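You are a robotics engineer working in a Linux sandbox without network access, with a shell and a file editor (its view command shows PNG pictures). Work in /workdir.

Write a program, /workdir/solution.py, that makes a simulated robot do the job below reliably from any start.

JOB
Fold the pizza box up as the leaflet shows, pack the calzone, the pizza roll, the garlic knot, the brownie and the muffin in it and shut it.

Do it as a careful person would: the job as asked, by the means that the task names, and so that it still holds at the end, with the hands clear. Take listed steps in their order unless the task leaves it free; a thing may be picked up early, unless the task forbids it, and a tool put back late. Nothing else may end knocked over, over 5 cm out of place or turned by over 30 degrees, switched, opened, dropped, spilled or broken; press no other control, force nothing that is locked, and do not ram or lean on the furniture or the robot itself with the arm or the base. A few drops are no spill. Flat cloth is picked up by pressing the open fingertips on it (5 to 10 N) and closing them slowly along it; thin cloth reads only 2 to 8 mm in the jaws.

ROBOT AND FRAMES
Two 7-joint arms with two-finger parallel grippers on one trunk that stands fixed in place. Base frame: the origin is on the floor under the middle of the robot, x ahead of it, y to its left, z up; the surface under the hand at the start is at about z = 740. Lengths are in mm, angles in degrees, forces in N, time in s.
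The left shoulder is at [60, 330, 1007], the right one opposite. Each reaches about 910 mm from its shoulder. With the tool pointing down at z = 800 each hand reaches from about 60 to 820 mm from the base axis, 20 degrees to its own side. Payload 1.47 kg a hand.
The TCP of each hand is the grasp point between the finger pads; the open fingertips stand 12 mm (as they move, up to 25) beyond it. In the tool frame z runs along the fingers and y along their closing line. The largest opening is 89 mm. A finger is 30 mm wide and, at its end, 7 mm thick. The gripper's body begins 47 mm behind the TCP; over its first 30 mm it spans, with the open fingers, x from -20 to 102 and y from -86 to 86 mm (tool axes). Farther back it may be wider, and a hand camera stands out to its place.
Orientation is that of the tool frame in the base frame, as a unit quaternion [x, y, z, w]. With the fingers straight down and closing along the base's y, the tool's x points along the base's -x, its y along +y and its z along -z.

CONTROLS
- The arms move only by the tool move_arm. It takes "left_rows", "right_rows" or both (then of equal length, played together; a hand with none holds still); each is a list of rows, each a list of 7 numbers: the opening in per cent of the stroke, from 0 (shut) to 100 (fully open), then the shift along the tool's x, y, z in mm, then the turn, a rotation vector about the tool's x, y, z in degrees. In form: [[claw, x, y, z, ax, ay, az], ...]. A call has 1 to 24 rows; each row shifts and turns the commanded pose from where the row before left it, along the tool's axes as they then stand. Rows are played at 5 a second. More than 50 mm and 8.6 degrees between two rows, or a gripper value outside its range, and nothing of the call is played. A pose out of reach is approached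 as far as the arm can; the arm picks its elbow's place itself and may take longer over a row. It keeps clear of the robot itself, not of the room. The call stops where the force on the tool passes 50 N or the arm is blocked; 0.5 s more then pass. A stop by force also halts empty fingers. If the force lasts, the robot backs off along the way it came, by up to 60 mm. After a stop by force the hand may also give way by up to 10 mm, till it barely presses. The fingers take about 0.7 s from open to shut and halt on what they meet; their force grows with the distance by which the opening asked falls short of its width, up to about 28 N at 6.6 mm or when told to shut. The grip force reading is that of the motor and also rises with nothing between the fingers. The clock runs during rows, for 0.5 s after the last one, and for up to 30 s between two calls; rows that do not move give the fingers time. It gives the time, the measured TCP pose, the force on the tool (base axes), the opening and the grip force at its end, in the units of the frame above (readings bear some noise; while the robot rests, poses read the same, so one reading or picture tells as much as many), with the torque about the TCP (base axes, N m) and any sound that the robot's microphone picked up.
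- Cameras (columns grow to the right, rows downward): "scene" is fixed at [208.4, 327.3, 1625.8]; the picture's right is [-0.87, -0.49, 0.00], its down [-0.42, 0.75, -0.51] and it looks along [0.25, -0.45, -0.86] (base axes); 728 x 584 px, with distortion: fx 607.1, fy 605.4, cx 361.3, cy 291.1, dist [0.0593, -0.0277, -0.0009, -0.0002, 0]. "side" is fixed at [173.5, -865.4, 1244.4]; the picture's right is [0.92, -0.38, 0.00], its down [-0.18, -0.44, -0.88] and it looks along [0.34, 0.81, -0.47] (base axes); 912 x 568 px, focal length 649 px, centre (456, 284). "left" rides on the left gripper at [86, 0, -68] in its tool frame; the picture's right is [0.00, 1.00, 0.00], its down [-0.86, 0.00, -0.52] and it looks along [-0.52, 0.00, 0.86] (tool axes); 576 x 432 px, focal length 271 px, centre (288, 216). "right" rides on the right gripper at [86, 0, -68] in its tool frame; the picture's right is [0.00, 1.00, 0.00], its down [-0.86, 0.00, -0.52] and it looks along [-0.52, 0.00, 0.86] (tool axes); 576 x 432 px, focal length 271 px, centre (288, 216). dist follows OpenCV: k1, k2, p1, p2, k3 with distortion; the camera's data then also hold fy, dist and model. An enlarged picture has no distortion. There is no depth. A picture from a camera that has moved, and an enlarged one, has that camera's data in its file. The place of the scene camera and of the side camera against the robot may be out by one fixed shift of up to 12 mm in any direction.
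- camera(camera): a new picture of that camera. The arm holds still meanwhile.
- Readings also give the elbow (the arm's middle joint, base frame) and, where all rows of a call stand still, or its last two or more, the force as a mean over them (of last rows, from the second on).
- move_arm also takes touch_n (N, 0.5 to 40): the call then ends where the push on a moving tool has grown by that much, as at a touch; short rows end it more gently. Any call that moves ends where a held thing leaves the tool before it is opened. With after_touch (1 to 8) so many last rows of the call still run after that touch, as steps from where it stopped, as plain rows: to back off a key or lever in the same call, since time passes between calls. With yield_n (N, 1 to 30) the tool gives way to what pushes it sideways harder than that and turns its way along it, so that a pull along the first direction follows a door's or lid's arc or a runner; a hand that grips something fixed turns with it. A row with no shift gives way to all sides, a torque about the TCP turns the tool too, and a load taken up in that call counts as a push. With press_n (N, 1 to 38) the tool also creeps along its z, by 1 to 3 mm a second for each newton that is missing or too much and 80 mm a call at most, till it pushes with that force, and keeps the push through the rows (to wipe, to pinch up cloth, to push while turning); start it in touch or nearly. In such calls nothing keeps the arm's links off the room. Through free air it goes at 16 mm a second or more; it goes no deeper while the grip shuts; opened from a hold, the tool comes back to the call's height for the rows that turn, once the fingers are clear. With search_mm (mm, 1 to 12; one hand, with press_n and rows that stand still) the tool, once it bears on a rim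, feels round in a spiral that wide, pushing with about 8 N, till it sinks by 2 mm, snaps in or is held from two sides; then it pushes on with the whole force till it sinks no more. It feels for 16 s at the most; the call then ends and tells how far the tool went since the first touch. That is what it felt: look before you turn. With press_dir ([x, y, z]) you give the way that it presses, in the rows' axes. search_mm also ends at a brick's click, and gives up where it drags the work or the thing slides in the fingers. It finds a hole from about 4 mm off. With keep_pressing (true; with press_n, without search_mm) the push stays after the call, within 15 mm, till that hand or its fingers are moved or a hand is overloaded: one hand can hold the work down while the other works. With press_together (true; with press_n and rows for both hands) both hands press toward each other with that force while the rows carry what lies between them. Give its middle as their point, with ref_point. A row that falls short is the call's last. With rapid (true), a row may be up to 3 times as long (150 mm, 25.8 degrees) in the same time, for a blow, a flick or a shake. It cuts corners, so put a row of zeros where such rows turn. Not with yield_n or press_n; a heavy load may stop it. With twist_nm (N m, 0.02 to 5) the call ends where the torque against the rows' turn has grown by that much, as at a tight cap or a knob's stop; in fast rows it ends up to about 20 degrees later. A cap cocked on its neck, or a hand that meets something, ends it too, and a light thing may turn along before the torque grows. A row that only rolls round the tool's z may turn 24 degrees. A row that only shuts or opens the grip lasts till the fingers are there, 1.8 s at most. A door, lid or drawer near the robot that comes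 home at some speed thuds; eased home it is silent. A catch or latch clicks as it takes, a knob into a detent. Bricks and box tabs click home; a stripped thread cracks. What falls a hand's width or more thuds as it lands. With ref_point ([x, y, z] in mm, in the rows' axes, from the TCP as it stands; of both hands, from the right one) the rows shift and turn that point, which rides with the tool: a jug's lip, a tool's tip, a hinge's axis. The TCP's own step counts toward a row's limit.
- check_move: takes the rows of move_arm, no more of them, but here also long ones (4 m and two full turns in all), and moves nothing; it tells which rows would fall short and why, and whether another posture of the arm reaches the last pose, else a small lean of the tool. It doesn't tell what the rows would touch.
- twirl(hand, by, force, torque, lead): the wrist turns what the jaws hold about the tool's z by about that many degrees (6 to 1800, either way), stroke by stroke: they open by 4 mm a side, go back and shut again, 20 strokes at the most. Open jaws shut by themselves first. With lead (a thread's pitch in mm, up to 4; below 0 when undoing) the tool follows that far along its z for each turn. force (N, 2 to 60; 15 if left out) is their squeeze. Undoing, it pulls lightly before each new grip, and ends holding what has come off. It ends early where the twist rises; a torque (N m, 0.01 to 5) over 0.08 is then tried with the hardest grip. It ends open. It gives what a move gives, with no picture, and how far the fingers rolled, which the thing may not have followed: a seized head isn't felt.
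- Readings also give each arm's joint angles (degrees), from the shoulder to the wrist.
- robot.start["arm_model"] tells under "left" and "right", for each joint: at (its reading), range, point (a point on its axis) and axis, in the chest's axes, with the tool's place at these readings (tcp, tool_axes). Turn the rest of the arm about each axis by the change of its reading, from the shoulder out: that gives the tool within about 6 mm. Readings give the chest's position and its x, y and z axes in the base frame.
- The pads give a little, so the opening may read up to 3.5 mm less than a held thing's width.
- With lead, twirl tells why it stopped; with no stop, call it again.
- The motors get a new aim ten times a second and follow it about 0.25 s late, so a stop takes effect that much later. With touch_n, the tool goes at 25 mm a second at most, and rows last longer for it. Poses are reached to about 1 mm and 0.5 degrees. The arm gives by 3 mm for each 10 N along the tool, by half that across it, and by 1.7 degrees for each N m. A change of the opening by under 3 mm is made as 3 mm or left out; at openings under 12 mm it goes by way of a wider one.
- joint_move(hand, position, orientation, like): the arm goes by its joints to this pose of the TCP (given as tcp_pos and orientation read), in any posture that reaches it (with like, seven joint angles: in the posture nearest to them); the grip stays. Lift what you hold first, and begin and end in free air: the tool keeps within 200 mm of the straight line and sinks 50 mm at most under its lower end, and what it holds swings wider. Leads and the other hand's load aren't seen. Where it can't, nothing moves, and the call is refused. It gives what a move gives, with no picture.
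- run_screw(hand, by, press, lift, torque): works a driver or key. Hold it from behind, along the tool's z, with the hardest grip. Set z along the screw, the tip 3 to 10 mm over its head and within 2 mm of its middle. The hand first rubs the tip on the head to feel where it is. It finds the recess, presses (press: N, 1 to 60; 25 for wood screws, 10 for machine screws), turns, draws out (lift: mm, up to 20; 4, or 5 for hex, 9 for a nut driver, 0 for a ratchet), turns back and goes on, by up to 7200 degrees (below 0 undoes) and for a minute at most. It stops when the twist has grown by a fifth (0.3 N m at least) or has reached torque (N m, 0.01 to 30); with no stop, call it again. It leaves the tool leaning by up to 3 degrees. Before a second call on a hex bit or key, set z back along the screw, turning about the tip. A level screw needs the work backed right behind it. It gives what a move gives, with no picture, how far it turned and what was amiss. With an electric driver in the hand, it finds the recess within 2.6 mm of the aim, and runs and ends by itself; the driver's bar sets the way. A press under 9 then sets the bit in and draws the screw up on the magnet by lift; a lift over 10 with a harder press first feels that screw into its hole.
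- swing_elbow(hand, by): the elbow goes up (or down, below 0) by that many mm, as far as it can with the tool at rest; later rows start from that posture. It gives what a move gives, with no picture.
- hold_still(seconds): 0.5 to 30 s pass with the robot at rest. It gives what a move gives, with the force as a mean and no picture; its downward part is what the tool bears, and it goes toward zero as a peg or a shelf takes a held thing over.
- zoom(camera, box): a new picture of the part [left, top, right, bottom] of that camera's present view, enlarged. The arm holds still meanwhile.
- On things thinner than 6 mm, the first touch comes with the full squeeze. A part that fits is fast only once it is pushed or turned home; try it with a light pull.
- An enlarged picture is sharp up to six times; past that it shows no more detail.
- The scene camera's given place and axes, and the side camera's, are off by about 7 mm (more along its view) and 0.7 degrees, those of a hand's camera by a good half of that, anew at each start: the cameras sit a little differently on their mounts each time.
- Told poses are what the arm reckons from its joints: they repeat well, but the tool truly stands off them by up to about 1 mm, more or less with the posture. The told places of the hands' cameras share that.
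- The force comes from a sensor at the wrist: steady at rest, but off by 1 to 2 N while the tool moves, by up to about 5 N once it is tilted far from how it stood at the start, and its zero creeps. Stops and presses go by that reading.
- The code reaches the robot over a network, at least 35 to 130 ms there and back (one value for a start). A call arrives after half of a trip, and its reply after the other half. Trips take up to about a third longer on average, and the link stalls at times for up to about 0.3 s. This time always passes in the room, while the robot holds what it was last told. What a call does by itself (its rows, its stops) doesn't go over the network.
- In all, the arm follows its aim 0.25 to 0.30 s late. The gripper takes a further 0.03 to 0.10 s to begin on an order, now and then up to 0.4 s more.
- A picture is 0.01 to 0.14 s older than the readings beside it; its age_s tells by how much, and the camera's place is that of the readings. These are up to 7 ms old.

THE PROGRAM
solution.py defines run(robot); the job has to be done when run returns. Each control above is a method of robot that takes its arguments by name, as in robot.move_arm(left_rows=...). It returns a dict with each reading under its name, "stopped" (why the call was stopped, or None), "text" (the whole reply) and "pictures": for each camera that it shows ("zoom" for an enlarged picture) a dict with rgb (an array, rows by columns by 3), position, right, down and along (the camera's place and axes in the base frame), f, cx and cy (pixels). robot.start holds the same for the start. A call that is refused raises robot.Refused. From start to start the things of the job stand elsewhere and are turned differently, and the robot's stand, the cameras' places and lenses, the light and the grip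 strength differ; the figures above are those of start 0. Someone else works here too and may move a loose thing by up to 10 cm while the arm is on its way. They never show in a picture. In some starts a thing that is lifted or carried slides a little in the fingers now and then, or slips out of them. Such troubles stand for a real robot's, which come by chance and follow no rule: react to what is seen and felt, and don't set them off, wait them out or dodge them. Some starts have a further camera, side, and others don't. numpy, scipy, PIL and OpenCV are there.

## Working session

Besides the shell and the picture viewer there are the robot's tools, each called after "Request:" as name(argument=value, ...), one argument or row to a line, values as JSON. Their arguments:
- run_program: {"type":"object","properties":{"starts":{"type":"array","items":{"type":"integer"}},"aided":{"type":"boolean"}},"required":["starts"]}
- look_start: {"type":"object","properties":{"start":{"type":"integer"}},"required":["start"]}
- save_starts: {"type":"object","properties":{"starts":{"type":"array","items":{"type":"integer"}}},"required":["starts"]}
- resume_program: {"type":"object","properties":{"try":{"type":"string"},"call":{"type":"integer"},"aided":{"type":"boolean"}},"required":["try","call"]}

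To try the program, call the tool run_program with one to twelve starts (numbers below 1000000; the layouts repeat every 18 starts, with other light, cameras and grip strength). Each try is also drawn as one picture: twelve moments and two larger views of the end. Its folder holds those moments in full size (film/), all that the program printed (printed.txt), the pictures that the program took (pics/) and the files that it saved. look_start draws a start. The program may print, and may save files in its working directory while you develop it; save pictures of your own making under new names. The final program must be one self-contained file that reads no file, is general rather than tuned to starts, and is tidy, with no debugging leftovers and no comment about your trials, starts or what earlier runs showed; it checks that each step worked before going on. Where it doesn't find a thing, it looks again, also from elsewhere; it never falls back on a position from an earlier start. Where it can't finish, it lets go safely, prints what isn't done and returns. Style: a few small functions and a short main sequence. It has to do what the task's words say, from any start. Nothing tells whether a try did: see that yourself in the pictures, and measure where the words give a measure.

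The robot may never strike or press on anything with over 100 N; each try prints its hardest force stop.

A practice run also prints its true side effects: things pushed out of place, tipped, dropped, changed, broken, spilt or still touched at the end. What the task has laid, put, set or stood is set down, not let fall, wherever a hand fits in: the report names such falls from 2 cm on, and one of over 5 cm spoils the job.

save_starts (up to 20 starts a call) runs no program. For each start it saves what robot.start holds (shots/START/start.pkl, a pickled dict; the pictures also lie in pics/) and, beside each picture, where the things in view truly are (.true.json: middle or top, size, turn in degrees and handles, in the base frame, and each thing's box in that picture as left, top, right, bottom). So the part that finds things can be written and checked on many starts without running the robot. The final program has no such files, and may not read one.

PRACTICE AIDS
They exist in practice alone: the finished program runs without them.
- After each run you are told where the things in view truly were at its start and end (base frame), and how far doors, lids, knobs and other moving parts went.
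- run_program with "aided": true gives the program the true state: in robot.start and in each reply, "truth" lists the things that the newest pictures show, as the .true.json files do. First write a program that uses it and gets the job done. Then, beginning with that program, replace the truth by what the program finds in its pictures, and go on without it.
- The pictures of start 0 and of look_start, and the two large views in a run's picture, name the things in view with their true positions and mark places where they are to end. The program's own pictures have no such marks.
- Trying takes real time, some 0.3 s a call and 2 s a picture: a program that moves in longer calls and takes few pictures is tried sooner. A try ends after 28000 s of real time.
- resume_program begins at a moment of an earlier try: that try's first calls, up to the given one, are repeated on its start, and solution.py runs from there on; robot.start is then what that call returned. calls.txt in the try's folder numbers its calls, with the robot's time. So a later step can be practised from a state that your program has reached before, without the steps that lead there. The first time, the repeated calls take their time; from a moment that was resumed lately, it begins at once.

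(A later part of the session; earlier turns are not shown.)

```bash
cd /workdir && cat src/d_lid.py src/e_food.py src/f_shut.py src/g_main.py; cat final.py
```

```text
# ---------------------------------------------------------------- the lid

FOR_FAR_WING, FOR_NEAR_WING, FOR_SHUTTING = Box((400, -95), -5), Box((440, -105), 16), Box((415, -75), -3)
REST = 38


class Lid:
    """The lid's frame for given angles of the back wall and of the lid: u, along the lid, into its inner face."""

    def __init__(self, box, back, lid=0):
        cos, sin = cos_sin(back)
        self.hinge = box.at(0, -94 - 43 * cos, 1.5 + 43 * sin)
        self.axes = box.axes @ rot(X, -back - lid) @ np.diag([1, -1, 1])

    def at(self, u, along, inward):
        return self.hinge + self.axes @ [u, along, inward]

    def pose(self, point, approach, closing, claw):
        """A pose from vectors in the lid's frame; the fingers point along approach, tool y along closing."""
        z, y = self.axes @ approach, self.axes @ closing
        return tip_pose(self.at(*point), np.column_stack([np.cross(y, z), y, z]), claw)

    def on_wing(self, side, angle, claw=0, back=0):
        """The grip on the front end of a wing folded by that angle, or that much short of it."""
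        cos, sin = cos_sin(angle)
        out, normal = np.array([side * cos, 0, sin]), np.array([-side * sin, 0, cos])
        approach = -0.94 * Y - 0.342 * out
        return self.pose(side * 84.5 * X + 142 * Y + 21 * out - back * approach, approach, -normal, claw)

    def lifting(self, firmness=1):
        """The grip on the flat far wing, drawn out and tipped back so that the back wall bends and not the hinge."""
        position, axes, claw = self.on_wing(1, 0, back=4 * firmness)
        return tip_pose(position + 24.4 * axes[:, 2], rot(self.axes[:, 0], 7 * firmness) @ axes, claw)

    def on_flap(self, angle, claw=0, back=0):
        cos, sin = cos_sin(angle)
        out = np.array([0, cos, sin])
        return self.pose(178 * Y + (15 + back) * out, -out, np.array([0, sin, -cos]), claw)

    def on_end(self, along):
        """The firm grip on the lid's front end with the flap folded onto it."""
        return self.pose((0, along, 3.5), -Y, -Z, 0)

    def astride(self, outer, inner):
        """The pose over the lid's front end with the ends of the two pads at these (along, inward) points."""
        span = np.r_[0, np.subtract(inner, outer)]
        opening = np.linalg.norm(span)
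        closing = -span / opening
        return self.pose(np.r_[0, outer] + span / 2, np.cross(closing, X), closing, opening / MM_PER_CLAW)


def on_front(box, claw=0, z=9):
    return Edge(box, "left", Y, 180).pose(90.5, z, claw, finger=0)


def take_front_wall(arms, eye):
    """Looks for the box and pinches its front wall with the left hand."""
    for _ in range(3):
        eye.find_box(RIM, -20, 10, 180)
        hover(arms, "left", on_front(eye.box, 30, 55), 80)
        if not arms.touch("left", -46 * Z, 8):
            arms.work("left", on_front(eye.box))
            if 7 < arms.width("left") < 12:
                return
            arms.work("left", on_front(eye.box, 30))
    raise Failed("the left hand has no hold of the front wall")


def raise_back_wall(arms, eye):
    """Tips the box up so that the right hand gets round the lid's far wing, and swings the lid upright by it."""
    VIEW[0] = 'right'  # DEV
    take_front_wall(arms, eye)
    box = eye.box = FOR_FAR_WING
    tipped = [Box(box.centre, box.yaw, tilt) for tilt in (25, 17, 8, 0)]
    lid = Lid(tipped[0], -2.2, -1.4)
    hover(arms, "right", lid.on_wing(1, 0, 50, 70), 220)
    arms.work("left", on_front(box), on_front(tipped[0]), step=15)
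    log(arms, 'tilted', hand='left', box=box, pic=True)  # DEV
    arms.work("right", lid.on_wing(1, 0, 50), step=20)
    arms.pinch("right", "the far wing", lid.on_wing(1, 0))
    log(arms, 'grip', hand='right', box=box, pic=True)  # DEV
    arms.move({"left": [on_front(b) for b in tipped[1:]],
               "right": [Lid(b, a).lifting(a / 32) for b, a in zip(tipped[1:], (8, 20, 32))]}, 15)
    log(arms, 'flat', hand='right', box=box, pic=True)  # DEV
    arms.pinch("right", "the far wing", *[Lid(box, a).lifting() for a in (42, 52, 61, 70, 79, 88)])
    log(arms, 'up', hand='right', box=box, pic=True)  # DEV


def fold_wing(arms, box, side, back):
    """Folds the held wing past square, waits for the crease to set and lets go with the lid at rest."""
    lid = Lid(box, back)
    arms.pinch("right", "the wing", *[lid.on_wing(side, a) for a in range(15, 106, 15)])
    log(arms, 'rolled', hand='right', box=box, pic=True)  # DEV
    arms.call("hold_still", seconds=6)
    log(arms, 'held', hand='right', box=box, pic=True)  # DEV
    arms.work("right", *[Lid(box, b).on_wing(side, a) for a, b in np.linspace((105, back), (60, REST), 5)[1:]], step=20)
    log(arms, 'back', hand='right', box=box, pic=True)  # DEV
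    lid = Lid(box, REST)
    arms.work("right", lid.on_wing(side, 60, 25))
    arms.work("right", lid.on_wing(side, 60, 25, 80), step=25)
    log(arms, 'free', hand='right', box=box, pic=True)  # DEV


def fold_far_wing(arms, eye):
    fold_wing(arms, eye.box, 1, 88)


def fold_near_wing(arms, eye):
    """Turns the box so that the right hand reaches the near wing, and folds that."""
    VIEW[0] = 'right'  # DEV
    box = eye.box = FOR_NEAR_WING
    lid = Lid(box, REST)
    arms.move({"left": [on_front(box)], "right": [lid.on_wing(-1, 0, 80, 90)]})
    arms.travel("right", lid.on_wing(-1, 0, 80, 90))
    log(arms, 'before', hand='right', box=box, pic=True)  # DEV
    arms.work("right", lid.on_wing(-1, 0, 80), step=25)
    arms.pinch("right", "the near wing", lid.on_wing(-1, 0))
    log(arms, 'grip', hand='right', box=box, pic=True)  # DEV
    arms.work("right", *[Lid(box, a).on_wing(-1, 0) for a in (48, 58, 68)], step=20)
    fold_wing(arms, box, -1, 68)


def fold_flap(arms, eye):
    """Folds the flap at the front end of the lid past square."""
    VIEW[0] = 'right'  # DEV
    box = eye.box
    lid = Lid(box, REST)
    arms.travel("right", lid.on_flap(0, 80, 70))
    log(arms, 'before', hand='right', box=box, pic=True)  # DEV
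    arms.work("right", lid.on_flap(0, 80), step=25)
    arms.pinch("right", "the flap", lid.on_flap(0))
    log(arms, 'grip', hand='right', box=box, pic=True)  # DEV
    arms.pinch("right", "the flap", *[Lid(box, b).on_flap(a) for a, b in np.linspace((0, REST), (120, 15), 9)[1:]])
    log(arms, 'bent', hand='right', box=box, pic=True)  # DEV
    arms.call("hold_still", seconds=4)
    arms.work("right", *[Lid(box, b).on_flap(a) for a, b in np.linspace((120, 15), (68, REST), 4)[1:]], step=20)
    arms.work("right", lid.on_flap(68, 30))
    arms.work("right", lid.on_flap(68, 30, 50), step=25)
    log(arms, 'free', hand='right', box=box, pic=True)  # DEV


def tuck_flap(arms, eye):
    """Backs the lid with one finger while the other folds the flap right over, and starts the lid's hinge."""
    VIEW[0] = 'side'; VIEW[1] = (0, -100, 100); VIEW[2] = 500  # DEV
    take_front_wall(arms, eye)
    box = eye.box = FOR_SHUTTING
    arms.work("left", on_front(box))
    lid = Lid(box, 27)
    arms.jump("right", *lid.astride((250, -25), (250, 55))[:2])
    arms.travel("right", lid.astride((235, -25), (235, 55)))
    arms.work("right", lid.astride((160, -25), (160, 55)), step=20)
    log(arms, 'astride', hand='right', box=box, pic=True)  # DEV
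    arms.work("right", *[Lid(box, back).astride((160, -1.5), (160, 68)) for back in (30, 40, 48)], step=20)
    lid = Lid(box, 48)
    way = [(166, (205, 55)), (168, (199, 25)), (166, (180, 27)), (160, (164, 22)), (150, (150, 14)), (143, (143, 10.5))]
    arms.work("right", *[lid.astride((along, -1.5), inner) for along, inner in way[:2]], step=10)
    arms.work("right", *[lid.astride((along, -1.5), inner) for along, inner in way[2:]], step=6)
    arms.pinch("right", "the lid", lid.on_end(143), within=(5, 16))
    log(arms, 'tuck', hand='right', box=box, pic=True)  # DEV
    arms.work("right", *[Lid(box, back).on_end(143) for back in range(58, 89, 10)], step=20)
    log(arms, 'upright', hand='right', box=box, pic=True)  # DEV
    arms.swing_elbow("right", 1120)
    arms.work("left", on_front(box, 30))
    hover(arms, "left", (box.at(-140, 250, 150), *arms.aim["left"][1:]))
    arms.pinch("right", "the lid", *[Lid(box, 88, a).on_end(146) for a in range(10, 41, 10)], step=15, within=(5, 16))
    log(arms, 'hinge', hand='right', box=box, pic=True)  # DEV
    arms.call("hold_still", seconds=6)


# ---------------------------------------------------------------- packing

PLACES = [(0, 0), (-39, -48), (39, -48), (-39, 47), (39, 47), (-39, 0), (39, 0), (0, 47), (0, -48)]
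BOARD, FLOOR = 12, 3
FINGERS = np.array([(across, side) for across in np.linspace(-15, 15, 5) for side in (-1, 1)])


def look_for_food(eye, foods):
    """Looks over the board and the table round the box, from one place after another, for the first of the foods."""
    food = foods[0]
    for point in ([430, 200, 1040], [430, 100, 1080], [350, 200, 1020], [510, 200, 1020]):
        view = eye.look_from(point, 90)
        seen = eye.foods(view, foods, (440, 130), (190, 210), BOARD)
        seen = {name: s for name, s in seen.items() if eye.box.clearance(s.place) > 8}
        if food.name in seen:
            place = seen[food.name].place
            brown = eye.sees_brown(view, [(*p, TABLE + BOARD) for p in place + 36 * ARC[:24]])
            if not np.any(brown[:12] & brown[12:]):
                seen.update(eye.foods(view, [food], place, (45, 45), 0, within=20))
            return seen
    return {}


def look_in_box(eye, foods, aside=0):
    """The places (u, v) of those of the foods that are in the box, by name."""
    seen = eye.foods(eye.find_box(RIM, -20, 10 + aside, 180), foods, eye.box.centre[:2], (100, 100), FLOOR)
    return {name: eye.box.local([*s.place, TABLE])[:2] for name, s in seen.items() if eye.box.clearance(s.place) < -15}


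def best_grip(box, food, seen):
    """The yaw that suits the food's shape and leaves the fingers most room beside the box and the rest; that room."""
    def room(yaw):
        fingers = place + turned(FINGERS * [1, food.width / 2 + 18], yaw)
        gaps = [-cv2.pointPolygonTest(other, tuple(point), True) for point in fingers for other in others]
        return min(12, *map(box.clearance, fingers), *gaps)

    place, yaw, _ = seen[food.name]
    others = [np.float32(seen[f.name].place + turned(f.shape, seen[f.name].yaw))
              for f in FOODS if f is not food and f.name in seen]
    every = 15 if food.shape is ROUND else 90 if food.shape is SQUARE else 180
    yaws = sorted(np.arange((yaw - 40) % every + 40, 220, every), key=lambda y: abs(y - 90 - box.yaw))
    return max(yaws, key=room), max(map(room, yaws))


def holds_food(arms):
    readings = [arms.call("hold_still", seconds=0.5)["left_gripper_force"] for _ in range(3)]
    print('   holds', arms.width("left"), readings)  # DEV
    return np.mean(readings) > 0.55


def pick(arms, eye, food, sighting, yaw, attempt):
    """Takes a light hold of the food, unless it is no longer there. Tells whether that worked."""
    (place, _, level), axes = sighting, join([0, 0, yaw])
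    above = tip_pose([*place, TABLE + 50], axes, (food.width + 17) / MM_PER_CLAW)
    hover(arms, "left", above, 85)
    if attempt % 3 < 2 and not eye.foods(eye.view(), [food], place, (40, 40), level, within=13, least=0.15):
        return False
    arms.touch("left", (level - 55) * Z, 3)
    felt = 50 + arms.aim["left"][0][2] - above[0][2]
    print('   floor', level, felt, arms.force("left"))  # DEV
    if level + 6 < felt < BOARD + 4:
        off_board = axes[:, 1] * np.sign(-axes[1, 1])
        arms.move({"left": [arms.shifted("left", 2 * Z), arms.shifted("left", 2 * Z + 28 * off_board)]}, 4, touch_n=5)
    if felt > level + 6:
        return False
    gap = food.gap - attempt % 3 * 0.8
    arms.work("left", arms.shifted("left", 5 * Z), arms.shifted("left", 5 * Z, gap / MM_PER_CLAW))
    return holds_food(arms)


def put(arms, box, place):
    """Carries the held food low over the front wall and sets it down at that place. Tells whether it came along."""
    (position, held, claw), axes = arms.aim["left"], join([0, 0, box.yaw + 90])
    (u, v, _), height = box.local(position), 50 if box.clearance(position[:2]) > 50 else 58
    way = [(u, v, height), (u, min(v, 170), height), (place[0], 150, height), (place[0], 130, 58), (place[0], 47, 58),
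           (place[0], max(place[1], 25), 37), (*place, 37)]
    arms.move({"left": [tip_pose(box.at(*way[0]), held, claw), *[tip_pose(box.at(*p), axes, claw) for p in way]]}, 20)
    print('   carried', arms.width("left"), arms.now["left_gripper_force"], arms.force("left"))  # DEV
    arms.touch("left", -31 * Z, 3)
    return holds_food(arms)


def pack_first(arms, eye, waiting, packed):
    """Tries to add the first waiting food to the packed ones, whose places it brings up to date."""
    food = waiting[0]
    place = max(PLACES, key=lambda p: min([58] + [np.hypot(*np.subtract(p, q)) for q in packed.values()]))
    for attempt in range(4):
        seen, picked = look_for_food(eye, waiting), False
        if food.name in seen:
            yaw, room = best_grip(eye.box, food, seen)
            if room < 2 and len(waiting) > 1:
                return
            picked = pick(arms, eye, food, seen[food.name], yaw, attempt)
        set_down = picked and put(arms, eye.box, place)
        arms.work("left", arms.shifted("left", claw=max(arms.aim["left"][2], (food.width + 6) / MM_PER_CLAW)))
        if picked or not seen or attempt:
            inside = look_in_box(eye, [f for f in FOODS if f is food or f.name in packed], attempt % 3 * 20)
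            if set_down or len(inside) > len(packed):
                return packed.update({food.name: place, **inside})


def pack(arms, eye):
    """Packs the foods in their order; one that cannot be taken now waits for the others."""
    arms.work("left", on_front(eye.box, 30))
    waiting, packed = FOODS, look_in_box(eye, [])
    for _ in range(12):
        pack_first(arms, eye, waiting, packed)
        waiting = [food for food in waiting[1:] + waiting[:1] if food.name not in packed]
        if not waiting:
            return
    raise Failed("not in the box: " + ", ".join(food.name for food in waiting))


# ---------------------------------------------------------------- shutting

def at_wing(box, hand, lid, out, lift=0):
    """The pose with a fingertip's corner that far out beside the hand's wing; the other left finger lies on the lid."""
    side, lid = SIDE[hand], Lid(box, 88, lid)
    axes = box.axes @ rot(X, 22 * side) @ rot(Y, 22 * side) @ join([0, 0, 50 if hand == "left" else -180])
    claw = (22.5 + lift) / (axes[:, 1] @ lid.axes[:, 2]) / MM_PER_CLAW if hand == "left" else 0
    return tip_pose(lid.at(side * out, 120, 21) + 15 * axes[:, 0], axes, claw, 1)


def guide_wings(arms, eye):
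    """Squeezes both wings in and leads the lid down by them until they are inside the side walls."""
    VIEW[0] = 'scene'; VIEW[1] = (0, -20, 80); VIEW[2] = 450  # DEV
    box = eye.box

    def both(*way, step=8):
        """Moves both hands along the way and tells how hard the one that does most presses down."""
        stopped = arms.move({hand: [at_wing(box, hand, *place) for place in way] for hand in HANDS}, step)
        log(arms, 'arc %s' % (way[-1],), hand='right', box=box, pic=True)  # DEV
        return np.inf if stopped else max(arms.force(hand)[2] for hand in HANDS)

    arms.travel("left", at_wing(box, "left", 40, 180, 10))
    arms.travel("left", at_wing(box, "left", 40, 104, 10), at_wing(box, "left", 40, 104), step=12)
    log(arms, 'holds', hand='left', box=box, pic=False)  # DEV
    lid = Lid(box, 88, 40)
    arms.work("right", lid.astride((143, -12), (143, 50)), lid.astride((185, -20), (205, 45)), step=20)
    hover(arms, "right", at_wing(box, "right", 40, 122), 260)
    log(arms, 'beside', hand='right', box=box, pic=True)  # DEV
    for out in (72, 67):
        both((40, 102), (40, out), step=6)
        if both((50, out), (60, out)) < 13 and both((68, out), (75, out)) < 13:
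            break
        both((50, out), (40, out))
    else:
        raise Failed("the lid's wings do not go inside the walls")
    both((75, out, 10), (75, 100, 10))
    arms.travel("right", arms.shifted("right", box.axes @ [10, -100, 100]))


def feel_lid(arms, box, first, last):
    """Lowers the shut left fingers between these heights until they touch the lid; gives the height they end at."""
    arms.travel("left", tip_pose(box.at(0, 50, first), box.axes @ DOWN, 0))
    arms.touch("left", (last - first) * Z)
    log(arms, 'felt', hand='left', box=box, pic=True)  # DEV
    return arms.pose("left")[0][2] - 24.4 - TABLE


def press_lid(arms, eye):
    """Presses the lid home and feels whether it stays there."""
    VIEW[0] = 'scene'; VIEW[1] = (0, -20, 80); VIEW[2] = 450  # DEV
    box = eye.box
    rise(arms, "left", 240)
    if feel_lid(arms, box, 215, 65) > 125:
        raise Failed("the lid has sprung open")
    for seconds in (6, 15):
        if arms.move({"left": [tip_pose(box.at(0, 50, 43), box.axes @ DOWN, 0)]}, step=4, touch_n=14):
            raise Failed("something keeps the lid from shutting")
        log(arms, 'press', hand='left', box=box, pic=True)  # DEV
        arms.call("hold_still", seconds=seconds)
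        rise(arms, "left", 110)
        arms.call("hold_still", seconds=4)
        if 38 < feel_lid(arms, box, 75, 35) < 49:
            return rise(arms, "left", 200)
    raise Failed("the lid does not stay shut")


# ---------------------------------------------------------------- the job

STEPS = [find_blank, raise_far_wall, draw_home, raise_near_wall, fold_ears, raise_front_wall, lock_front_wall,
         raise_back_wall, fold_far_wing, fold_near_wing, fold_flap, pack, tuck_flap, guide_wings, press_lid]


def let_go(arms):
    """Opens the hands a little, draws them back along their fingers and takes them up."""
    for hand in HANDS:
        position, axes = arms.pose(hand)
        claw = min(100, arms.width(hand) / MM_PER_CLAW + 25)
        arms.sync(hand)
        with suppress(Failed, arms.robot.Refused):
            arms.work(hand, (position, axes, claw), (position - 60 * axes[:, 2], axes, claw))
            rise(arms, hand, 300)


def run(robot):
    arms = Arms(robot)
    eye = Eye(arms)
    for index, step in enumerate(STEPS):
        try:
            step(arms, eye)
        except (Failed, robot.Refused) as trouble:
            let_go(arms)
            print(f"Stopped: {trouble}. Not done:", ", ".join(s.__name__.replace("_", " ") for s in STEPS[index:]))
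            return
    print("Done: the box is folded, packed and shut.")
#!/usr/bin/env python3
"""builds the final solution.py"""
import glob
s=''.join(open(f).read() for f in sorted(glob.glob('src/[a-g]_*.py')))
s=''.join(l for l in s.splitlines(True) if not l.rstrip().endswith('# DEV'))
open('solution.py','w').write(s); open('final_build.py','w').write(s)
print(len(s.splitlines()),'lines; long:',[i+1 for i,l in enumerate(s.splitlines()) if len(l)>120])
```

```bash
cd /workdir && ./final.py && cp solution.py final_116.py && cp -r src src_116 && cat src/z_dev.py | head -140; for d in runs/116_*; do echo $d; grep -nE "after|find|==" $d/log.txt | head -20; done
```

```text
1078 lines; long: []


# DEV harness
import json
np.set_printoptions(precision=1, suppress=True, linewidth=200)
CAMS = {}
import builtins
def print(*a):
    with open('log.txt', 'a') as f: builtins.print(*a, file=f)
    if str(a[0]).startswith(('FAILED', 'Not done', 'Done')) or str(a[1:2]) == "('end',)": builtins.print(*a)
def truth(r, name):
    for t in r.get('truth', []):
        if t['name'] == name: return t
def snap(arms, cam, P, mm=300, tag=''):
    if cam in HANDS: r = arms.robot.zoom(camera=cam, box=[0, 0, 576, 432]); return tell(r, tag)
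    if cam not in CAMS: CAMS[cam] = arms.robot.start['pictures'].get(cam) or arms.robot.camera(camera=cam)['pictures'][cam]
    p = CAMS[cam]; H, W = p['rgb'].shape[:2]; d = np.asarray(P, float) - p['position']; z = d @ np.array(p['along'])
    c = np.array([p['cx'] + p['f'] * (d @ np.array(p['right'])) / z, p['cy'] + p['f'] * (d @ np.array(p['down'])) / z])
    w = min(mm * p['f'] / np.linalg.norm(d) / 2, W / 2); h = w * H / W
    c = np.clip(c, [w, h], [W - w, H - h])
    r = arms.robot.zoom(camera=cam, box=[int(c[0] - w), int(c[1] - h), int(c[0] + w), int(c[1] + h)])
    return tell(r, tag)
def tell(r, tag):
    b = truth(r, 'pizza box')
    sh = lambda n: ''.join(x[0] for x in n[10:].split()) if ' ' in n[10:] else n[10:]
    print('   ', tag, b and (b['centre'], b['yaw'], b['tilt']), ' '.join('%s=%.0f' % (sh(t['name']), t['now']) for t in r.get('truth', []) if 'now' in t and abs(t['now']) > 1.5))
    B = Box(b['centre'], b['yaw'] % 360 - 180) if b else FOR_FAR_WING
    l = next((t for t in r.get('truth', []) if t['name'][10:] == 'lid'), None)
    if l and b:
        c = B.local(l['centre']); a = np.radians(l['now'])
        print('        bw~%.0f lid %.0f' % (np.degrees(np.arctan2(c[2] - 1.5, -(c[1] + 94)) - np.arctan2(89 * np.sin(a), 43 + 89 * np.cos(a))), l['now']))
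    LIDLOG and print('       ', ' '.join('%s%s' % (sh(t['name']), np.round(B.local(t['centre'])).astype(int)) for t in r.get('truth', []) if t['name'][10:] in ('lid', 'lid flap', 'back wall', 'left lid wing', 'right lid wing')))
    return r
LIDLOG = False
STEPWISE = False
STEP = ['']
ELBOW = ()
VIEW = ['side', (0, 0, 20), 400]
def log(arms, tag, edge=None, pic=False, hand=None, box=None):
    h = hand or edge.hand; box = box or edge.box; o = OTHER[h]
    print(tag, 'p', box.local(arms.pose(h)[0]), 'e', box.axes.T @ (arms.pose(h)[0] - arms.aim[h][0]), 'F', box.axes.T @ arms.force(h), 'w', arms.width(h), 'O', box.axes.T @ arms.force(o), *(ELBOW and ('Rel', arms.now['right_elbow'])))
    if pic and (PICS is True or PICS and STEP[0] in PICS): snap(arms, VIEW[0], box.at(*VIEW[1]), VIEW[2])
def note(eye, tag, pose, share, mount=''):
    b = truth(eye.arms.now, 'pizza box')
    print('   ', tag, pose, 'share %.2f' % share, mount, b and ('err', pose - np.r_[b['centre'][:2], b['yaw'] % 360 - 180]))
def note_foods(eye, seen, foods, view, middle, span, level):
    out = []
    for f in foods:
        t = truth(eye.arms.now, f.name); s = seen.get(f.name)
        if s: out.append('%s %.2f %s%s' % (f.name[-4:], SCORES[f.name], np.round(s.place - t['centre'][:2]) if t else ('at', s.place), ' %d' % ((s.yaw - t['yaw'] + 45) % 90 - 45) if t and f.shape is not ROUND else ''))
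        elif t: out.append(f.name[-4:] + ' --')
    print('    foods', eye.arms.robot.n, ' | '.join(out))
    keep('foods', eye, view, foods=[f.name for f in foods], middle=middle, span=span, level=level)
def keep(tag, eye, view, **more):
    import pickle
    pickle.dump(dict(picture=view.picture, mount=eye.mount, grey=eye.grey, box=np.r_[eye.box.centre[:2], eye.box.yaw], truth=eye.arms.now.get('truth', []), **more), open('%s_%03d.pkl' % (tag, eye.arms.robot.n), 'wb'))
class Count:
    def __init__(s, robot, n): s.r = robot; s.n = n; s.start = robot.start; s.Refused = robot.Refused
    def __getattr__(s, k):
        f = getattr(s.r, k)
        def g(**kw):
            s.n += 1; r = f(**kw)
            if r.get('stopped') and 'touch_n' not in kw: print('STOPPED', r['stopped'])
            t = r.get('text', '')
            for l in t.split('\n'):
                if 'out of reach' in l: print('REACH', l[:11], l[l.find('can:') + 4:][:130])
            for w in ('click', 'thud', 'crack', 'tear'):
                if w in t: print('SOUND', [l for l in t.split('\n') if w in l]); break
            return r
        return g
def mark(arms, eye, name):
    st = {'n': arms.robot.n, 't': arms.now['clock'], 'aim': {h: [np.round(a[0], 3).tolist(), np.round(a[1], 6).tolist(), a[2]] for h, a in arms.aim.items()},
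          'mount': list(map(float, eye.mount)), 'grey': list(map(float, eye.grey)), 'box': eye.box and [*map(float, eye.box.centre[:2]), float(eye.box.yaw)]}
    open('state_%s.json' % name, 'w').write(json.dumps(st))
    print('==', name, 'call', arms.robot.n, 't', arms.now['clock'])
def run(robot):
    STATE = STATES and min(STATES, key=lambda s: abs(s.get('t', 0) - robot.start['clock']) * ('t' in s) + sum(np.linalg.norm(np.subtract(s['aim'][h][0], robot.start[h + '_tcp_pos'])) for h in HANDS))
    if STATE: print('state', STATE['n'], STATE['box'])
    arms = Arms(Count(robot, STATE['n'] if STATE else 0)); eye = Eye(arms)
    if STATE:
        arms.aim = {h: (np.array(a[0]), Rotation.from_matrix(a[1]).as_matrix(), a[2]) for h, a in STATE['aim'].items()}
        eye.mount, eye.grey, eye.box = np.array(STATE['mount']), np.array(STATE['grey']), STATE['box'] and Box(STATE['box'], STATE['box'][2])
    for name in STEPS:
        mark(arms, eye, name); STEP[0] = name
        try: globals()[name](arms, eye)
        except Failed as e: print('FAILED', name, e); return
        except Exception:
            import traceback; print('FAILED', name, traceback.format_exc()[-700:]); return
        finally: tell(arms.robot.camera(camera='side' if 'side' in robot.start['pictures'] else 'scene'), 'after')
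    mark(arms, eye, 'end')
def tuck2(arms, eye):
    global take_front_wall
    take_front_wall = lambda *a: None
    arms.aim['left'] = on_front(FOR_SHUTTING)
    tuck_flap(arms, eye)
def probe(arms, eye):
    print({h: (FOR_SHUTTING.local(arms.pose(h)[0]), arms.force(h), arms.width(h)) for h in HANDS})
    snap(arms, 'side', FOR_SHUTTING.at(0, -40, 80), 450); snap(arms, 'scene', FOR_SHUTTING.at(0, -40, 80), 450)
    print(open('log.txt').read(), 'end')
def raise2(arms, eye):
    global take_front_wall
    take_front_wall = lambda *a: None
    arms.aim['left'] = (*arms.aim['left'][:2], 0)
    raise_back_wall(arms, eye); fold_far_wing(arms, eye)
    print(open('log.txt').read(), 'end')
def show(arms, eye): print(open('log.txt').read(), 'end')
def lidlog(arms, eye):
    global log
    def log(arms, tag, edge=None, pic=False, hand=None, box=None):
        if not box or STEP[0] in ('fold_ears', 'lock_front_wall'): return
        out = 'unseen'
        for cam in ('right', 'scene', 'left', 'side'):
            try: r = arms.robot.camera(camera=cam)
            except arms.robot.Refused: continue
            l, b = truth(r, 'pizza box lid'), truth(r, 'pizza box')
            if l:
                B = Box(b['centre'], b['yaw'] % 360 - 180) if b else box
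                c = B.local(l['centre']); a = np.radians(l['now'])
                out = 'bw~%.0f lid %.1f' % (np.degrees(np.arctan2(c[2] - 1.5, -(c[1] + 94)) - np.arctan2(89 * np.sin(a), 43 + 89 * np.cos(a))), l['now'])
                break
        print(tag, out, 'F', box.axes.T @ arms.force('right'), 'w', arms.width('right'), 'T %.2f' % (np.array(arms.now['right_ft_torque']) @ box.axes[:, 0]), [round(t['now']) for t in r.get('truth', []) if 'back ear' in t['name']])
    globals()['log'] = log
def brief(arms, eye): print(''.join(l for l in open('log.txt') if ' F ' in l or 'be=' in l or 'FAIL' in l or 'STOP' in l), 'end')
def adopt(arms, eye):
    position, axes = arms.pose('left')
    yaw = split(axes, 180)[2] - 180
    nominal = between(Edge(Box((0, 0), yaw), 'left', Y, 180), (156, 28), (168, 19))[0]
    eye.box = Box(position - nominal, yaw)
    edge = Edge(eye.box, 'left', Y, 180); edge.floor = position[2] - nominal[2]
    print('box', eye.box.centre, yaw, 'floor', edge.floor)
    return edge
def steproll(arms, eye):
    edge = adopt(arms, eye); VIEW[0] = 'left'
    for i, p in enumerate(np.linspace(((156, 28), (168, 19)), ((132, 36), (142, 24)), 7)[1:]):
        if arms.move({'left': [between(edge, *p)]}, 8): break
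        log(arms, 'leg', edge, True)
        if np.linalg.norm(arms.force('left')) > 25: break
    print(open('log.txt').read(), 'end')
runs/116_start188
1:== find_blank call 0 t 0.0
4:    after ([516.0, -141.0, 741.0], 166.0, 0) 
5:== raise_far_wall call 11 t 19.1
6:    find [ 514.7 -141.   -13.9] share 0.56  ('err', array([-1.3,  0. ,  0.1]))
14:    after ([514.0, -144.0, 741.0], 166.0, 0) ls=90
15:== draw_home call 34 t 60.8
16:    find [ 428.1 -158.7   -5.2] share 0.56  ('err', array([-0.9,  0.3, -0.2]))
17:    after ([429.0, -159.0, 742.0], 175.0, 0) ls=90
18:== raise_near_wall call 39 t 66.7
28:    after ([427.0, -159.0, 742.0], 175.0, 0) ls=90 rs=81
29:== fold_ears call 61 t 104.5
42:    after ([428.0, -158.0, 741.0], 175.0, 0) rbe=90 lbe=90 rs=79 ls=79 lfe=81 rfe=80
44:== raise_front_wall call 98 t 171.9
62:    after ([428.0, -159.0, 741.0], 175.0, 0) iw=62 wt=18 fw=14 rbe=90 lfe=81 lbe=90 rfe=80 rs=79
63:== lock_front_wall call 121 t 213.9
80:    after ([433.0, -160.0, 742.0], 174.0, 0) lfe=90 wt=82 iw=97 fw=89 ls=89 rfe=90 rbe=90
82:== end call 142 t 249.5
runs/116_start205
1:== find_blank call 0 t 0.0
3:    after ([450.0, -160.0, 741.0], 170.0, 0) 
4:== raise_far_wall call 10 t 24.2
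5:    find [ 448.8 -160.5  -10. ] share 0.56  ('err', array([-1.2, -0.5,  0. ]))
13:    after ([449.0, -162.0, 741.0], 170.0, 0) ls=90
14:== draw_home call 33 t 67.6
15:    find [ 429.6 -158.3   -5.1] share 0.56  ('err', array([-1.4, -0.3, -0.1]))
16:    after ([431.0, -158.0, 742.0], 175.0, 0) ls=90
17:== raise_near_wall call 38 t 72.9
27:    after ([429.0, -160.0, 742.0], 175.0, 0) ls=90 rs=80
28:== fold_ears call 60 t 112.0
41:    after ([432.0, -159.0, 741.0], 176.0, 0) rbe=94 lbe=91 rs=79 ls=79 rfe=82 lfe=81
43:== raise_front_wall call 97 t 182.0
61:    after ([433.0, -160.0, 741.0], 176.0, 0) iw=68 wt=11 fw=14 rbe=94 rfe=81 lfe=81 lbe=91 rs=79
62:== lock_front_wall call 120 t 224.8
80:    after ([436.0, -158.0, 742.0], 174.0, 0) lfe=90 wt=81 iw=98 fw=89 ls=89 rfe=90 rbe=94
82:== end call 142 t 264.8
runs/116_start206
1:== find_blank call 0 t 0.0
3:    after ([516.0, -141.0, 741.0], 166.0, 0) 
4:== raise_far_wall call 10 t 20.9
5:    find [ 514.8 -140.6  -13.7] share 0.55  ('err', array([-1.2,  0.4,  0.3]))
13:    after ([514.0, -144.0, 741.0], 166.0, 0) ls=90
14:== draw_home call 33 t 63.8
15:    find [ 428.6 -158.7   -5.1] share 0.55  ('err', array([-1.4,  0.3, -0.1]))
16:    after ([430.0, -159.0, 742.0], 175.0, 0) ls=90
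17:== raise_near_wall call 38 t 69.8
28:    after ([428.0, -158.0, 741.0], 175.0, 0) ls=90 rs=80
29:== fold_ears call 61 t 110.9
42:    after ([430.0, -158.0, 741.0], 175.0, 0) rbe=91 lbe=90 rs=79 ls=78 rfe=81 lfe=81
44:== raise_front_wall call 98 t 179.6
62:    after ([430.0, -159.0, 741.0], 176.0, 0) iw=62 wt=13 fw=20 rbe=91 rfe=81 lbe=90 lfe=81 rs=79
63:== lock_front_wall call 121 t 223.4
80:    after ([432.0, -160.0, 742.0], 174.0, 0) lfe=90 wt=81 iw=98 fw=89 ls=89 rfe=90 rbe=90
82:== end call 142 t 259.6
runs/116_start207
1:== find_blank call 0 t 0.0
3:    after ([476.0, -153.0, 741.0], 150.0, 0) 
5:== raise_far_wall call 10 t 19.1
6:    find [ 475.6 -152.3  -30.3] share 0.55  ('err', array([-0.4,  0.7, -0.3]))
15:    after ([475.0, -155.0, 741.0], 149.0, 0) ls=90
16:== draw_home call 34 t 63.4
17:    find [ 429.8 -158.    -5.1] share 0.54  ('err', array([-0.2,  1. , -0.1]))
18:    after ([430.0, -159.0, 742.0], 175.0, 0) ls=90
19:== raise_near_wall call 39 t 69.4
29:    after ([429.0, -158.0, 742.0], 175.0, 0) ls=90 rs=80
30:== fold_ears call 61 t 109.5
43:    after ([431.0, -158.0, 741.0], 175.0, 0) rbe=90 lbe=92 rs=79 ls=79 rfe=82 lfe=81
45:== raise_front_wall call 98 t 179.2
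63:    after ([431.0, -159.0, 741.0], 175.0, 0) iw=64 wt=15 fw=15 rbe=90 rfe=82 lfe=81 lbe=92 rs=79
64:== lock_front_wall call 121 t 225.0
83:    after ([431.0, -159.0, 742.0], 175.0, 0) lfe=90 wt=81 iw=98 fw=89 ls=89 rfe=90 rbe=90
85:== end call 144 t 268.0
runs/116_start213
1:== find_blank call 0 t 0.0
3:    after ([364.0, -138.0, 741.0], 165.0, 0) 
5:== raise_far_wall call 10 t 20.9
6:    find [ 362.4 -138.6  -14.7] share 0.47  ('err', array([-1.6, -0.6,  0.3]))
14:    after ([364.0, -141.0, 741.0], 165.0, 0) ls=90
15:== draw_home call 33 t 62.8
16:    find [ 430.4 -159.2   -5. ] share 0.54  ('err', array([-1.6, -0.2,  0. ]))
17:    after ([432.0, -159.0, 742.0], 175.0, 0) ls=90
18:== raise_near_wall call 38 t 68.6
28:    after ([430.0, -160.0, 742.0], 175.0, 0) ls=90 rs=80
29:== fold_ears call 60 t 108.2
42:    after ([433.0, -158.0, 741.0], 176.0, 0) rbe=92 lbe=91 rs=79 ls=79 rfe=82 lfe=81
44:== raise_front_wall call 97 t 177.1
62:    after ([434.0, -161.0, 741.0], 176.0, 0) iw=65 wt=14 fw=17 rbe=92 rfe=82 lfe=81 lbe=91 rs=79
63:== lock_front_wall call 120 t 221.0
84:    after ([434.0, -161.0, 742.0], 175.0, 0) lfe=90 iw=97 fw=89 wt=82 ls=89 rfe=90 rbe=92
86:== end call 145 t 267.0
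runs/116_start218
1:== find_blank call 0 t 0.0
3:    after ([448.0, -166.0, 741.0], 153.0, 0) 
5:== raise_far_wall call 10 t 23.1
6:    find [ 446.8 -166.8  -26.7] share 0.55  ('err', array([-1.2, -0.8,  0.3]))
15:    after ([448.0, -167.0, 741.0], 153.0, 0) ls=90
16:== draw_home call 34 t 66.0
17:    find [ 429.7 -157.    -5.3] share 0.55  ('err', array([-1.3, -2. , -0.3]))
18:    after ([431.0, -155.0, 742.0], 175.0, 0) ls=90
19:== raise_near_wall call 39 t 71.8
29:    after ([430.0, -154.0, 741.0], 175.0, 0) ls=90 rs=80
30:== fold_ears call 61 t 110.4
43:    after ([432.0, -154.0, 741.0], 175.0, 0) rbe=90 lbe=89 rs=79 ls=78 rfe=83 lfe=81
45:== raise_front_wall call 98 t 177.3
63:    after ([434.0, -156.0, 741.0], 175.0, 0) iw=60 wt=14 fw=22 rbe=90 rfe=83 lfe=81 lbe=89 rs=79
64:== lock_front_wall call 121 t 219.7
85:    after ([439.0, -157.0, 742.0], 174.0, 0) lfe=90 wt=81 iw=98 fw=89 ls=89 rfe=90 rbe=90
87:== end call 146 t 262.8
runs/116_start220
1:== find_blank call 0 t 0.0
3:    after ([351.0, -175.0, 741.0], -179.0, 0) 
5:== raise_far_wall call 10 t 20.5
6:    find [ 349.3 -175.2    0.9] share 0.24  ('err', array([-1.7, -0.2, -0.1]))
15:    after ([351.0, -176.0, 741.0], -179.0, 0) ls=90
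16:== draw_home call 34 t 63.1
17:    find [ 430.1 -157.2   -5. ] share 0.55  ('err', array([-1.9, -0.2, -0. ]))
18:    after ([432.0, -157.0, 742.0], 175.0, 0) ls=90
19:== raise_near_wall call 39 t 69.3
29:    after ([430.0, -157.0, 742.0], 175.0, 0) ls=90 rs=80
30:== fold_ears call 61 t 108.8
43:    after ([433.0, -155.0, 741.0], 177.0, 0) rbe=94 lbe=90 rs=79 ls=78 rfe=82 lfe=82
45:== raise_front_wall call 98 t 177.6
63:    after ([433.0, -158.0, 741.0], 177.0, 0) iw=64 wt=15 fw=17 rbe=94 lfe=82 rfe=82 lbe=90 rs=79
64:== lock_front_wall call 121 t 221.3
87:    after ([432.0, -158.0, 742.0], 175.0, 0) lfe=90 wt=82 iw=97 fw=89 ls=89 rfe=90 lbe=90
89:== end call 148 t 264.8
runs/116_start221
1:== find_blank call 0 t 0.0
3:    after ([374.0, -173.0, 741.0], 171.0, 0) 
5:== raise_far_wall call 10 t 20.9
6:    find [ 373.2 -172.7   -8.9] share 0.48  ('err', array([-0.8,  0.3,  0.1]))
15:    after ([374.0, -175.0, 741.0], 171.0, 0) ls=90
16:== draw_home call 34 t 64.3
17:    find [ 430.8 -157.4   -4.9] share 0.54  ('err', array([-1.2,  0.6,  0.1]))
18:    after ([432.0, -158.0, 741.0], 175.0, 0) ls=90
19:== raise_near_wall call 39 t 70.2
29:    after ([431.0, -158.0, 742.0], 176.0, 0) ls=90 rs=80
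30:== fold_ears call 61 t 110.5
43:    after ([434.0, -157.0, 741.0], 176.0, 0) rbe=93 lbe=90 rs=79 ls=79 rfe=82 lfe=80
45:== raise_front_wall call 98 t 180.4
63:    after ([433.0, -159.0, 741.0], 176.0, 0) iw=67 wt=12 fw=13 rbe=93 rfe=82 lfe=80 lbe=90 rs=79
64:== lock_front_wall call 121 t 224.6
86:    after ([436.0, -156.0, 742.0], 175.0, 0) lfe=90 wt=81 iw=98 fw=89 ls=89 rfe=90 rbe=93
88:== end call 147 t 266.8
```

```bash
cd /workdir && grep -nE "DEV|STEPWISE|log\(|print\(" solution.py; python3 -m pyflakes solution.py 2>/dev/null; python3 -c "import ast;ast.parse(open('solution.py').read())"; cmp solution.py final_116.py && echo same
```

```text
234:        return np.log(cv2.GaussianBlur(self.picture["rgb"].astype(np.float32), (0, 0), 1.0) + 4)
247:        """log(red / green) and log(green / blue) at these points, which do not change with the light's strength."""
1076:            print(f"Stopped: {trouble}. Not done:", ", ".join(s.__name__.replace("_", " ") for s in STEPS[index:]))
1078:    print("Done: the box is folded, packed and shut.")
same
```

Request:
run_program(
  starts=[230,231,232,233,234,235,236,237,238,239,240,241],
)

```text
start 230: the program ran to its end; ended at 616 s after 304 calls; force stops 0; side effects: none; picture: runs/117_start230/film.png
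truly, at the start (base frame, mm): pizza box middle [438.0, -112.0, 741.0], turned 158.0 degrees; calzone middle [317.0, 218.0, 764.0], turned -94.0 degrees; pizza box inside top [437.0, -114.0, 743.0], turned 158.0 degrees; pizza roll middle [419.0, 215.0, 763.0], turned -94.0 degrees; garlic knot middle [520.0, 209.0, 763.0], turned -94.0 degrees; brownie middle [363.0, 147.0, 763.0], turned -94.0 degrees; muffin middle [465.0, 140.0, 766.0], turned -94.0 degrees; bread board middle [416.0, 179.0, 746.0], turned -94.0 degrees; pizza box right side middle [336.0, -71.0, 741.0], turned to 0.0 degrees (shut 90.0, open 0.0); pizza box right front ear middle [380.0, 39.0, 741.0], turned to -0.0 degrees (shut 90.0, open 0.0); pizza box front wall middle [482.0, -5.0, 741.0], turned to -0.0 degrees (shut 90.0, open 0.0); dishtowel middle [677.0, 156.0, 768.0], its own corners [[634.0, 176.0, 741.0], [664.0, 237.0, 766.0], [632.0, 220.0, 768.0], [717.0, 38.0, 754.0]], 16% lying open; pizza box right back ear middle [292.0, -177.0, 741.0], turned to 0.0 degrees (shut 90.0, open 0.0); pizza box back wall middle [394.0, -219.0, 741.0], turned to -0.0 degrees (shut 90.0, open 0.0); pizza box wall top middle [491.0, 18.0, 741.0], turned to 0.0 degrees (shut 90.0, open 0.0); pizza box inner wall middle [500.0, 41.0, 741.0], turned to 0.0 degrees (shut 90.0, open 0.0)
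truly, at the end (base frame, mm): pizza box middle [411.0, -77.0, 741.0], turned 174.0 degrees; calzone middle [411.0, -72.0, 755.0], turned 173.0 degrees; pizza box inside top [411.0, -78.0, 743.0], turned 174.0 degrees; pizza roll middle [366.0, -123.0, 754.0], turned -114.0 degrees; garlic knot middle [445.0, -130.0, 754.0], turned -112.0 degrees; brownie middle [375.0, -28.0, 754.0], turned -95.0 degrees; muffin middle [454.0, -33.0, 757.0], turned -113.0 degrees; pizza box wall top middle [420.0, 14.0, 785.0], turned to 74.7 degrees (shut 90.0, open 0.0); pizza box lid middle [410.0, -81.0, 783.0], turned to 90.8 degrees (shut 90.0, open 0.0); pizza box left back ear middle [466.0, -174.0, 763.0], turned to 89.8 degrees (shut 90.0, open 0.0); pizza box left lid wing middle [496.0, -87.0, 766.0], turned to 87.4 degrees (shut 90.0, open 0.0); pizza box left side middle [500.0, -86.0, 763.0], turned to 89.1 degrees (shut 90.0, open 0.0); pizza box lid flap middle [419.0, 3.0, 764.0], turned to 103.4 degrees (shut 90.0, open 0.0); pizza box inner wall middle [420.0, 10.0, 765.0], turned to 104.0 degrees (shut 90.0, open 0.0); pizza box front wall middle [420.0, 17.0, 763.0], turned to 89.6 degrees (shut 90.0, open 0.0); pizza box left front ear middle [482.0, 7.0, 763.0], turned to 89.6 degrees (shut 90.0, open 0.0)
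truly, parts that move: pizza box right side turns from 90 (shut) to 0 (open) degrees: 0 at the start, 0 to 137.8 on the way, 88.5 at the end; pizza box right front ear turns from 90 (shut) to 0 (open) degrees: -0 at the start, -4.8 to 157.6 on the way, 89.6 at the end; pizza box front wall turns from 90 (shut) to 0 (open) degrees: -0 at the start, -0.3 to 90.7 on the way, 89.6 at the end; pizza box right back ear turns from 90 (shut) to 0 (open) degrees: 0 at the start, -5 to 157.9 on the way, 90 at the end; pizza box back wall turns from 90 (shut) to 0 (open) degrees: -0 at the start, -0.1 to 90.1 on the way, 90.1 at the end; pizza box wall top turns from 90 (shut) to 0 (open) degrees: 0 at the start, 0 to 81.2 on the way, 74.7 at the end; pizza box inner wall turns from 90 (shut) to 0 (open) degrees: 0 at the start, -4.7 to 125.3 on the way, 104 at the end; pizza box lid flap turns from 90 (shut) to 0 (open) degrees: 0 at the start, -0.1 to 172 on the way, 103.4 at the end
Done: the box is folded, packed and shut.

start 231: the program ran to its end; ended at 554 s after 283 calls; force stops 0; side effects: none; picture: runs/117_start231/film.png
truly, at the start (base frame, mm): pizza box middle [364.0, -138.0, 741.0], turned 165.0 degrees; calzone middle [302.0, 192.0, 764.0], turned -85.0 degrees; pizza box inside top [363.0, -140.0, 743.0], turned 165.0 degrees; pizza roll middle [403.0, 204.0, 763.0], turned -85.0 degrees; garlic knot middle [505.0, 212.0, 763.0], turned -85.0 degrees; brownie middle [359.0, 128.0, 763.0], turned -85.0 degrees; muffin middle [460.0, 136.0, 766.0], turned -85.0 degrees; pizza box left side middle [471.0, -166.0, 741.0], turned to 0.0 degrees (shut 90.0, open 0.0); pizza box left front ear middle [501.0, -52.0, 741.0],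 turned to -0.0 degrees (shut 90.0, open 0.0); pizza box front wall middle [393.0, -26.0, 741.0], turned to -0.0 degrees (shut 90.0, open 0.0); pizza box wall top middle [400.0, -2.0, 741.0], turned to -0.0 degrees (shut 90.0, open 0.0); pizza box left back ear middle [441.0, -277.0, 741.0], turned to 0.0 degrees (shut 90.0, open 0.0); pizza box inner wall middle [406.0, 22.0, 741.0], turned to 0.0 degrees (shut 90.0, open 0.0); pizza box back wall middle [335.0, -250.0, 741.0], turned to -0.0 degrees (shut 90.0, open 0.0); pizza box right side middle [257.0, -110.0, 741.0], turned to 0.0 degrees (shut 90.0, open 0.0); bread board middle [406.0, 168.0, 746.0], turned -85.0 degrees
truly, at the end (base frame, mm): pizza box middle [416.0, -75.0, 741.0], turned 177.0 degrees; calzone middle [416.0, -75.0, 755.0], turned 176.0 degrees; pizza box inside top [416.0, -77.0, 743.0], turned 177.0 degrees; pizza roll middle [374.0, -122.0, 754.0], turned -102.0 degrees; garlic knot middle [453.0, -123.0, 754.0], turned -107.0 degrees; brownie middle [378.0, -28.0, 754.0], turned -93.0 degrees; muffin middle [456.0, -33.0, 757.0], turned -105.0 degrees; pizza box lid flap middle [400.0, -366.0, 855.0], turned to 71.2 degrees (shut 90.0, open 0.0); pizza box lid middle [404.0, -288.0, 799.0], turned to -0.6 degrees (shut 90.0, open 0.0); pizza box left lid wing middle [497.0, -289.0, 814.0], turned to 60.4 degrees (shut 90.0, open 0.0); pizza box right lid wing middle [312.0, -279.0, 814.0], turned to 59.7 degrees (shut 90.0, open 0.0); pizza box wall top middle [421.0, 15.0, 785.0], turned to 75.0 degrees (shut 90.0, open 0.0); pizza box inner wall middle [420.0, 12.0, 765.0], turned to 103.7 degrees (shut 90.0, open 0.0); pizza box front wall middle [421.0, 19.0, 763.0], turned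 to 89.6 degrees (shut 90.0, open 0.0); pizza box right front ear middle [358.0, 19.0, 764.0], turned to 89.5 degrees (shut 90.0, open 0.0); pizza box left front ear middle [483.0, 12.0, 764.0], turned to 89.5 degrees (shut 90.0, open 0.0)
truly, parts that move: pizza box left side turns from 90 (shut) to 0 (open) degrees: 0 at the start, 0 to 135.9 on the way, 88.5 at the end; pizza box left front ear turns from 90 (shut) to 0 (open) degrees: -0 at the start, -3.1 to 158.1 on the way, 89.5 at the end; pizza box front wall turns from 90 (shut) to 0 (open) degrees: -0 at the start, -0.3 to 90.7 on the way, 89.6 at the end; pizza box wall top turns from 90 (shut) to 0 (open) degrees: -0 at the start, -0 to 81.1 on the way, 75 at the end; pizza box left back ear turns from 90 (shut) to 0 (open) degrees: 0 at the start, -3.1 to 158.2 on the way, 89.9 at the end; pizza box inner wall turns from 90 (shut) to 0 (open) degrees: 0 at the start, -5.4 to 128 on the way, 103.7 at the end; pizza box back wall turns from 90 (shut) to 0 (open) degrees: -0 at the start, -0.2 to 26.7 on the way, 26.4 at the end; pizza box right side turns from 90 (shut) to 0 (open) degrees: 0 at the start, 0 to 137.9 on the way, 88.6 at the end
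Stopped: the right hand has no hold of the lid. Not done: tuck flap, guide wings, press lid

start 232: the program ran to its end; ended at 620 s after 309 calls; force stops 0; side effects: none; picture: runs/117_start232/film.png
truly, at the start (base frame, mm): pizza box middle [397.0, -127.0, 741.0], turned 165.0 degrees; calzone middle [320.0, 193.0, 764.0], turned -93.0 degrees; pizza box inside top [397.0, -129.0, 743.0], turned 165.0 degrees; pizza roll middle [422.0, 191.0, 763.0], turned -93.0 degrees; garlic knot middle [524.0, 186.0, 763.0], turned -93.0 degrees; brownie middle [368.0, 122.0, 763.0], turned -93.0 degrees; muffin middle [470.0, 117.0, 766.0], turned -93.0 degrees; pizza box leaflet middle [766.0, -204.0, 873.0], turned -100.0 degrees; pizza box left side middle [504.0, -157.0, 741.0], turned to 0.0 degrees (shut 90.0, open 0.0); pizza box left front ear middle [535.0, -43.0, 741.0], turned to -0.0 degrees (shut 90.0, open 0.0); pizza box left back ear middle [473.0, -268.0, 741.0], turned to 0.0 degrees (shut 90.0, open 0.0); bread board middle [420.0, 155.0, 746.0], turned -93.0 degrees; pizza box front wall middle [428.0, -16.0, 741.0], turned to -0.0 degrees (shut 90.0, open 0.0); pizza box wall top middle [435.0, 8.0, 741.0], turned to 0.0 degrees (shut 90.0, open 0.0); pizza box back wall middle [367.0, -239.0, 741.0], turned to -0.0 degrees (shut 90.0, open 0.0); pizza box inner wall middle [441.0, 32.0, 741.0], turned to 0.0 degrees (shut 90.0, open 0.0)
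truly, at the end (base frame, mm): pizza box middle [412.0, -74.0, 741.0], turned 174.0 degrees; calzone middle [412.0, -71.0, 755.0], turned 173.0 degrees; pizza box inside top [412.0, -75.0, 743.0], turned 174.0 degrees; pizza roll middle [366.0, -118.0, 754.0], turned -114.0 degrees; garlic knot middle [444.0, -125.0, 754.0], turned -111.0 degrees; brownie middle [376.0, -23.0, 754.0], turned 174.0 degrees; muffin middle [455.0, -32.0, 757.0], turned -113.0 degrees; pizza box wall top middle [421.0, 17.0, 785.0], turned to 75.7 degrees (shut 90.0, open 0.0); pizza box lid middle [411.0, -78.0, 781.0], turned to 91.8 degrees (shut 90.0, open 0.0); pizza box left back ear middle [467.0, -171.0, 763.0], turned to 90.1 degrees (shut 90.0, open 0.0); pizza box left lid wing middle [496.0, -85.0, 764.0], turned to 87.5 degrees (shut 90.0, open 0.0); pizza box left side middle [500.0, -83.0, 763.0], turned to 89.2 degrees (shut 90.0, open 0.0); pizza box inner wall middle [421.0, 13.0, 765.0], turned to 103.1 degrees (shut 90.0, open 0.0); pizza box lid flap middle [420.0, 5.0, 760.0], turned to 103.3 degrees (shut 90.0, open 0.0); pizza box front wall middle [422.0, 20.0, 763.0], turned to 89.5 degrees (shut 90.0, open 0.0); pizza box left front ear middle [483.0, 10.0, 763.0], turned to 89.6 degrees (shut 90.0, open 0.0)
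truly, parts that move: pizza box left side turns from 90 (shut) to 0 (open) degrees: 0 at the start, 0 to 136 on the way, 89.2 at the end; pizza box left front ear turns from 90 (shut) to 0 (open) degrees: -0 at the start, -3.4 to 156.7 on the way, 89.6 at the end; pizza box left back ear turns from 90 (shut) to 0 (open) degrees: 0 at the start, -3.4 to 160.1 on the way, 90.1 at the end; pizza box front wall turns from 90 (shut) to 0 (open) degrees: -0 at the start, -0.3 to 90.7 on the way, 89.5 at the end; pizza box wall top turns from 90 (shut) to 0 (open) degrees: 0 at the start, 0 to 81.7 on the way, 75.7 at the end; pizza box back wall turns from 90 (shut) to 0 (open) degrees: -0 at the start, -0.2 to 90.6 on the way, 89.7 at the end; pizza box inner wall turns from 90 (shut) to 0 (open) degrees: 0 at the start, -4.1 to 130.6 on the way, 103.1 at the end; pizza box lid flap turns from 90 (shut) to 0 (open) degrees: 0 at the start, 0 to 172 on the way, 103.3 at the end
Done: the box is folded, packed and shut.

start 233: the program ran to its end; ended at 650 s after 311 calls; force stops 0; side effects: none; picture: runs/117_start233/film.png
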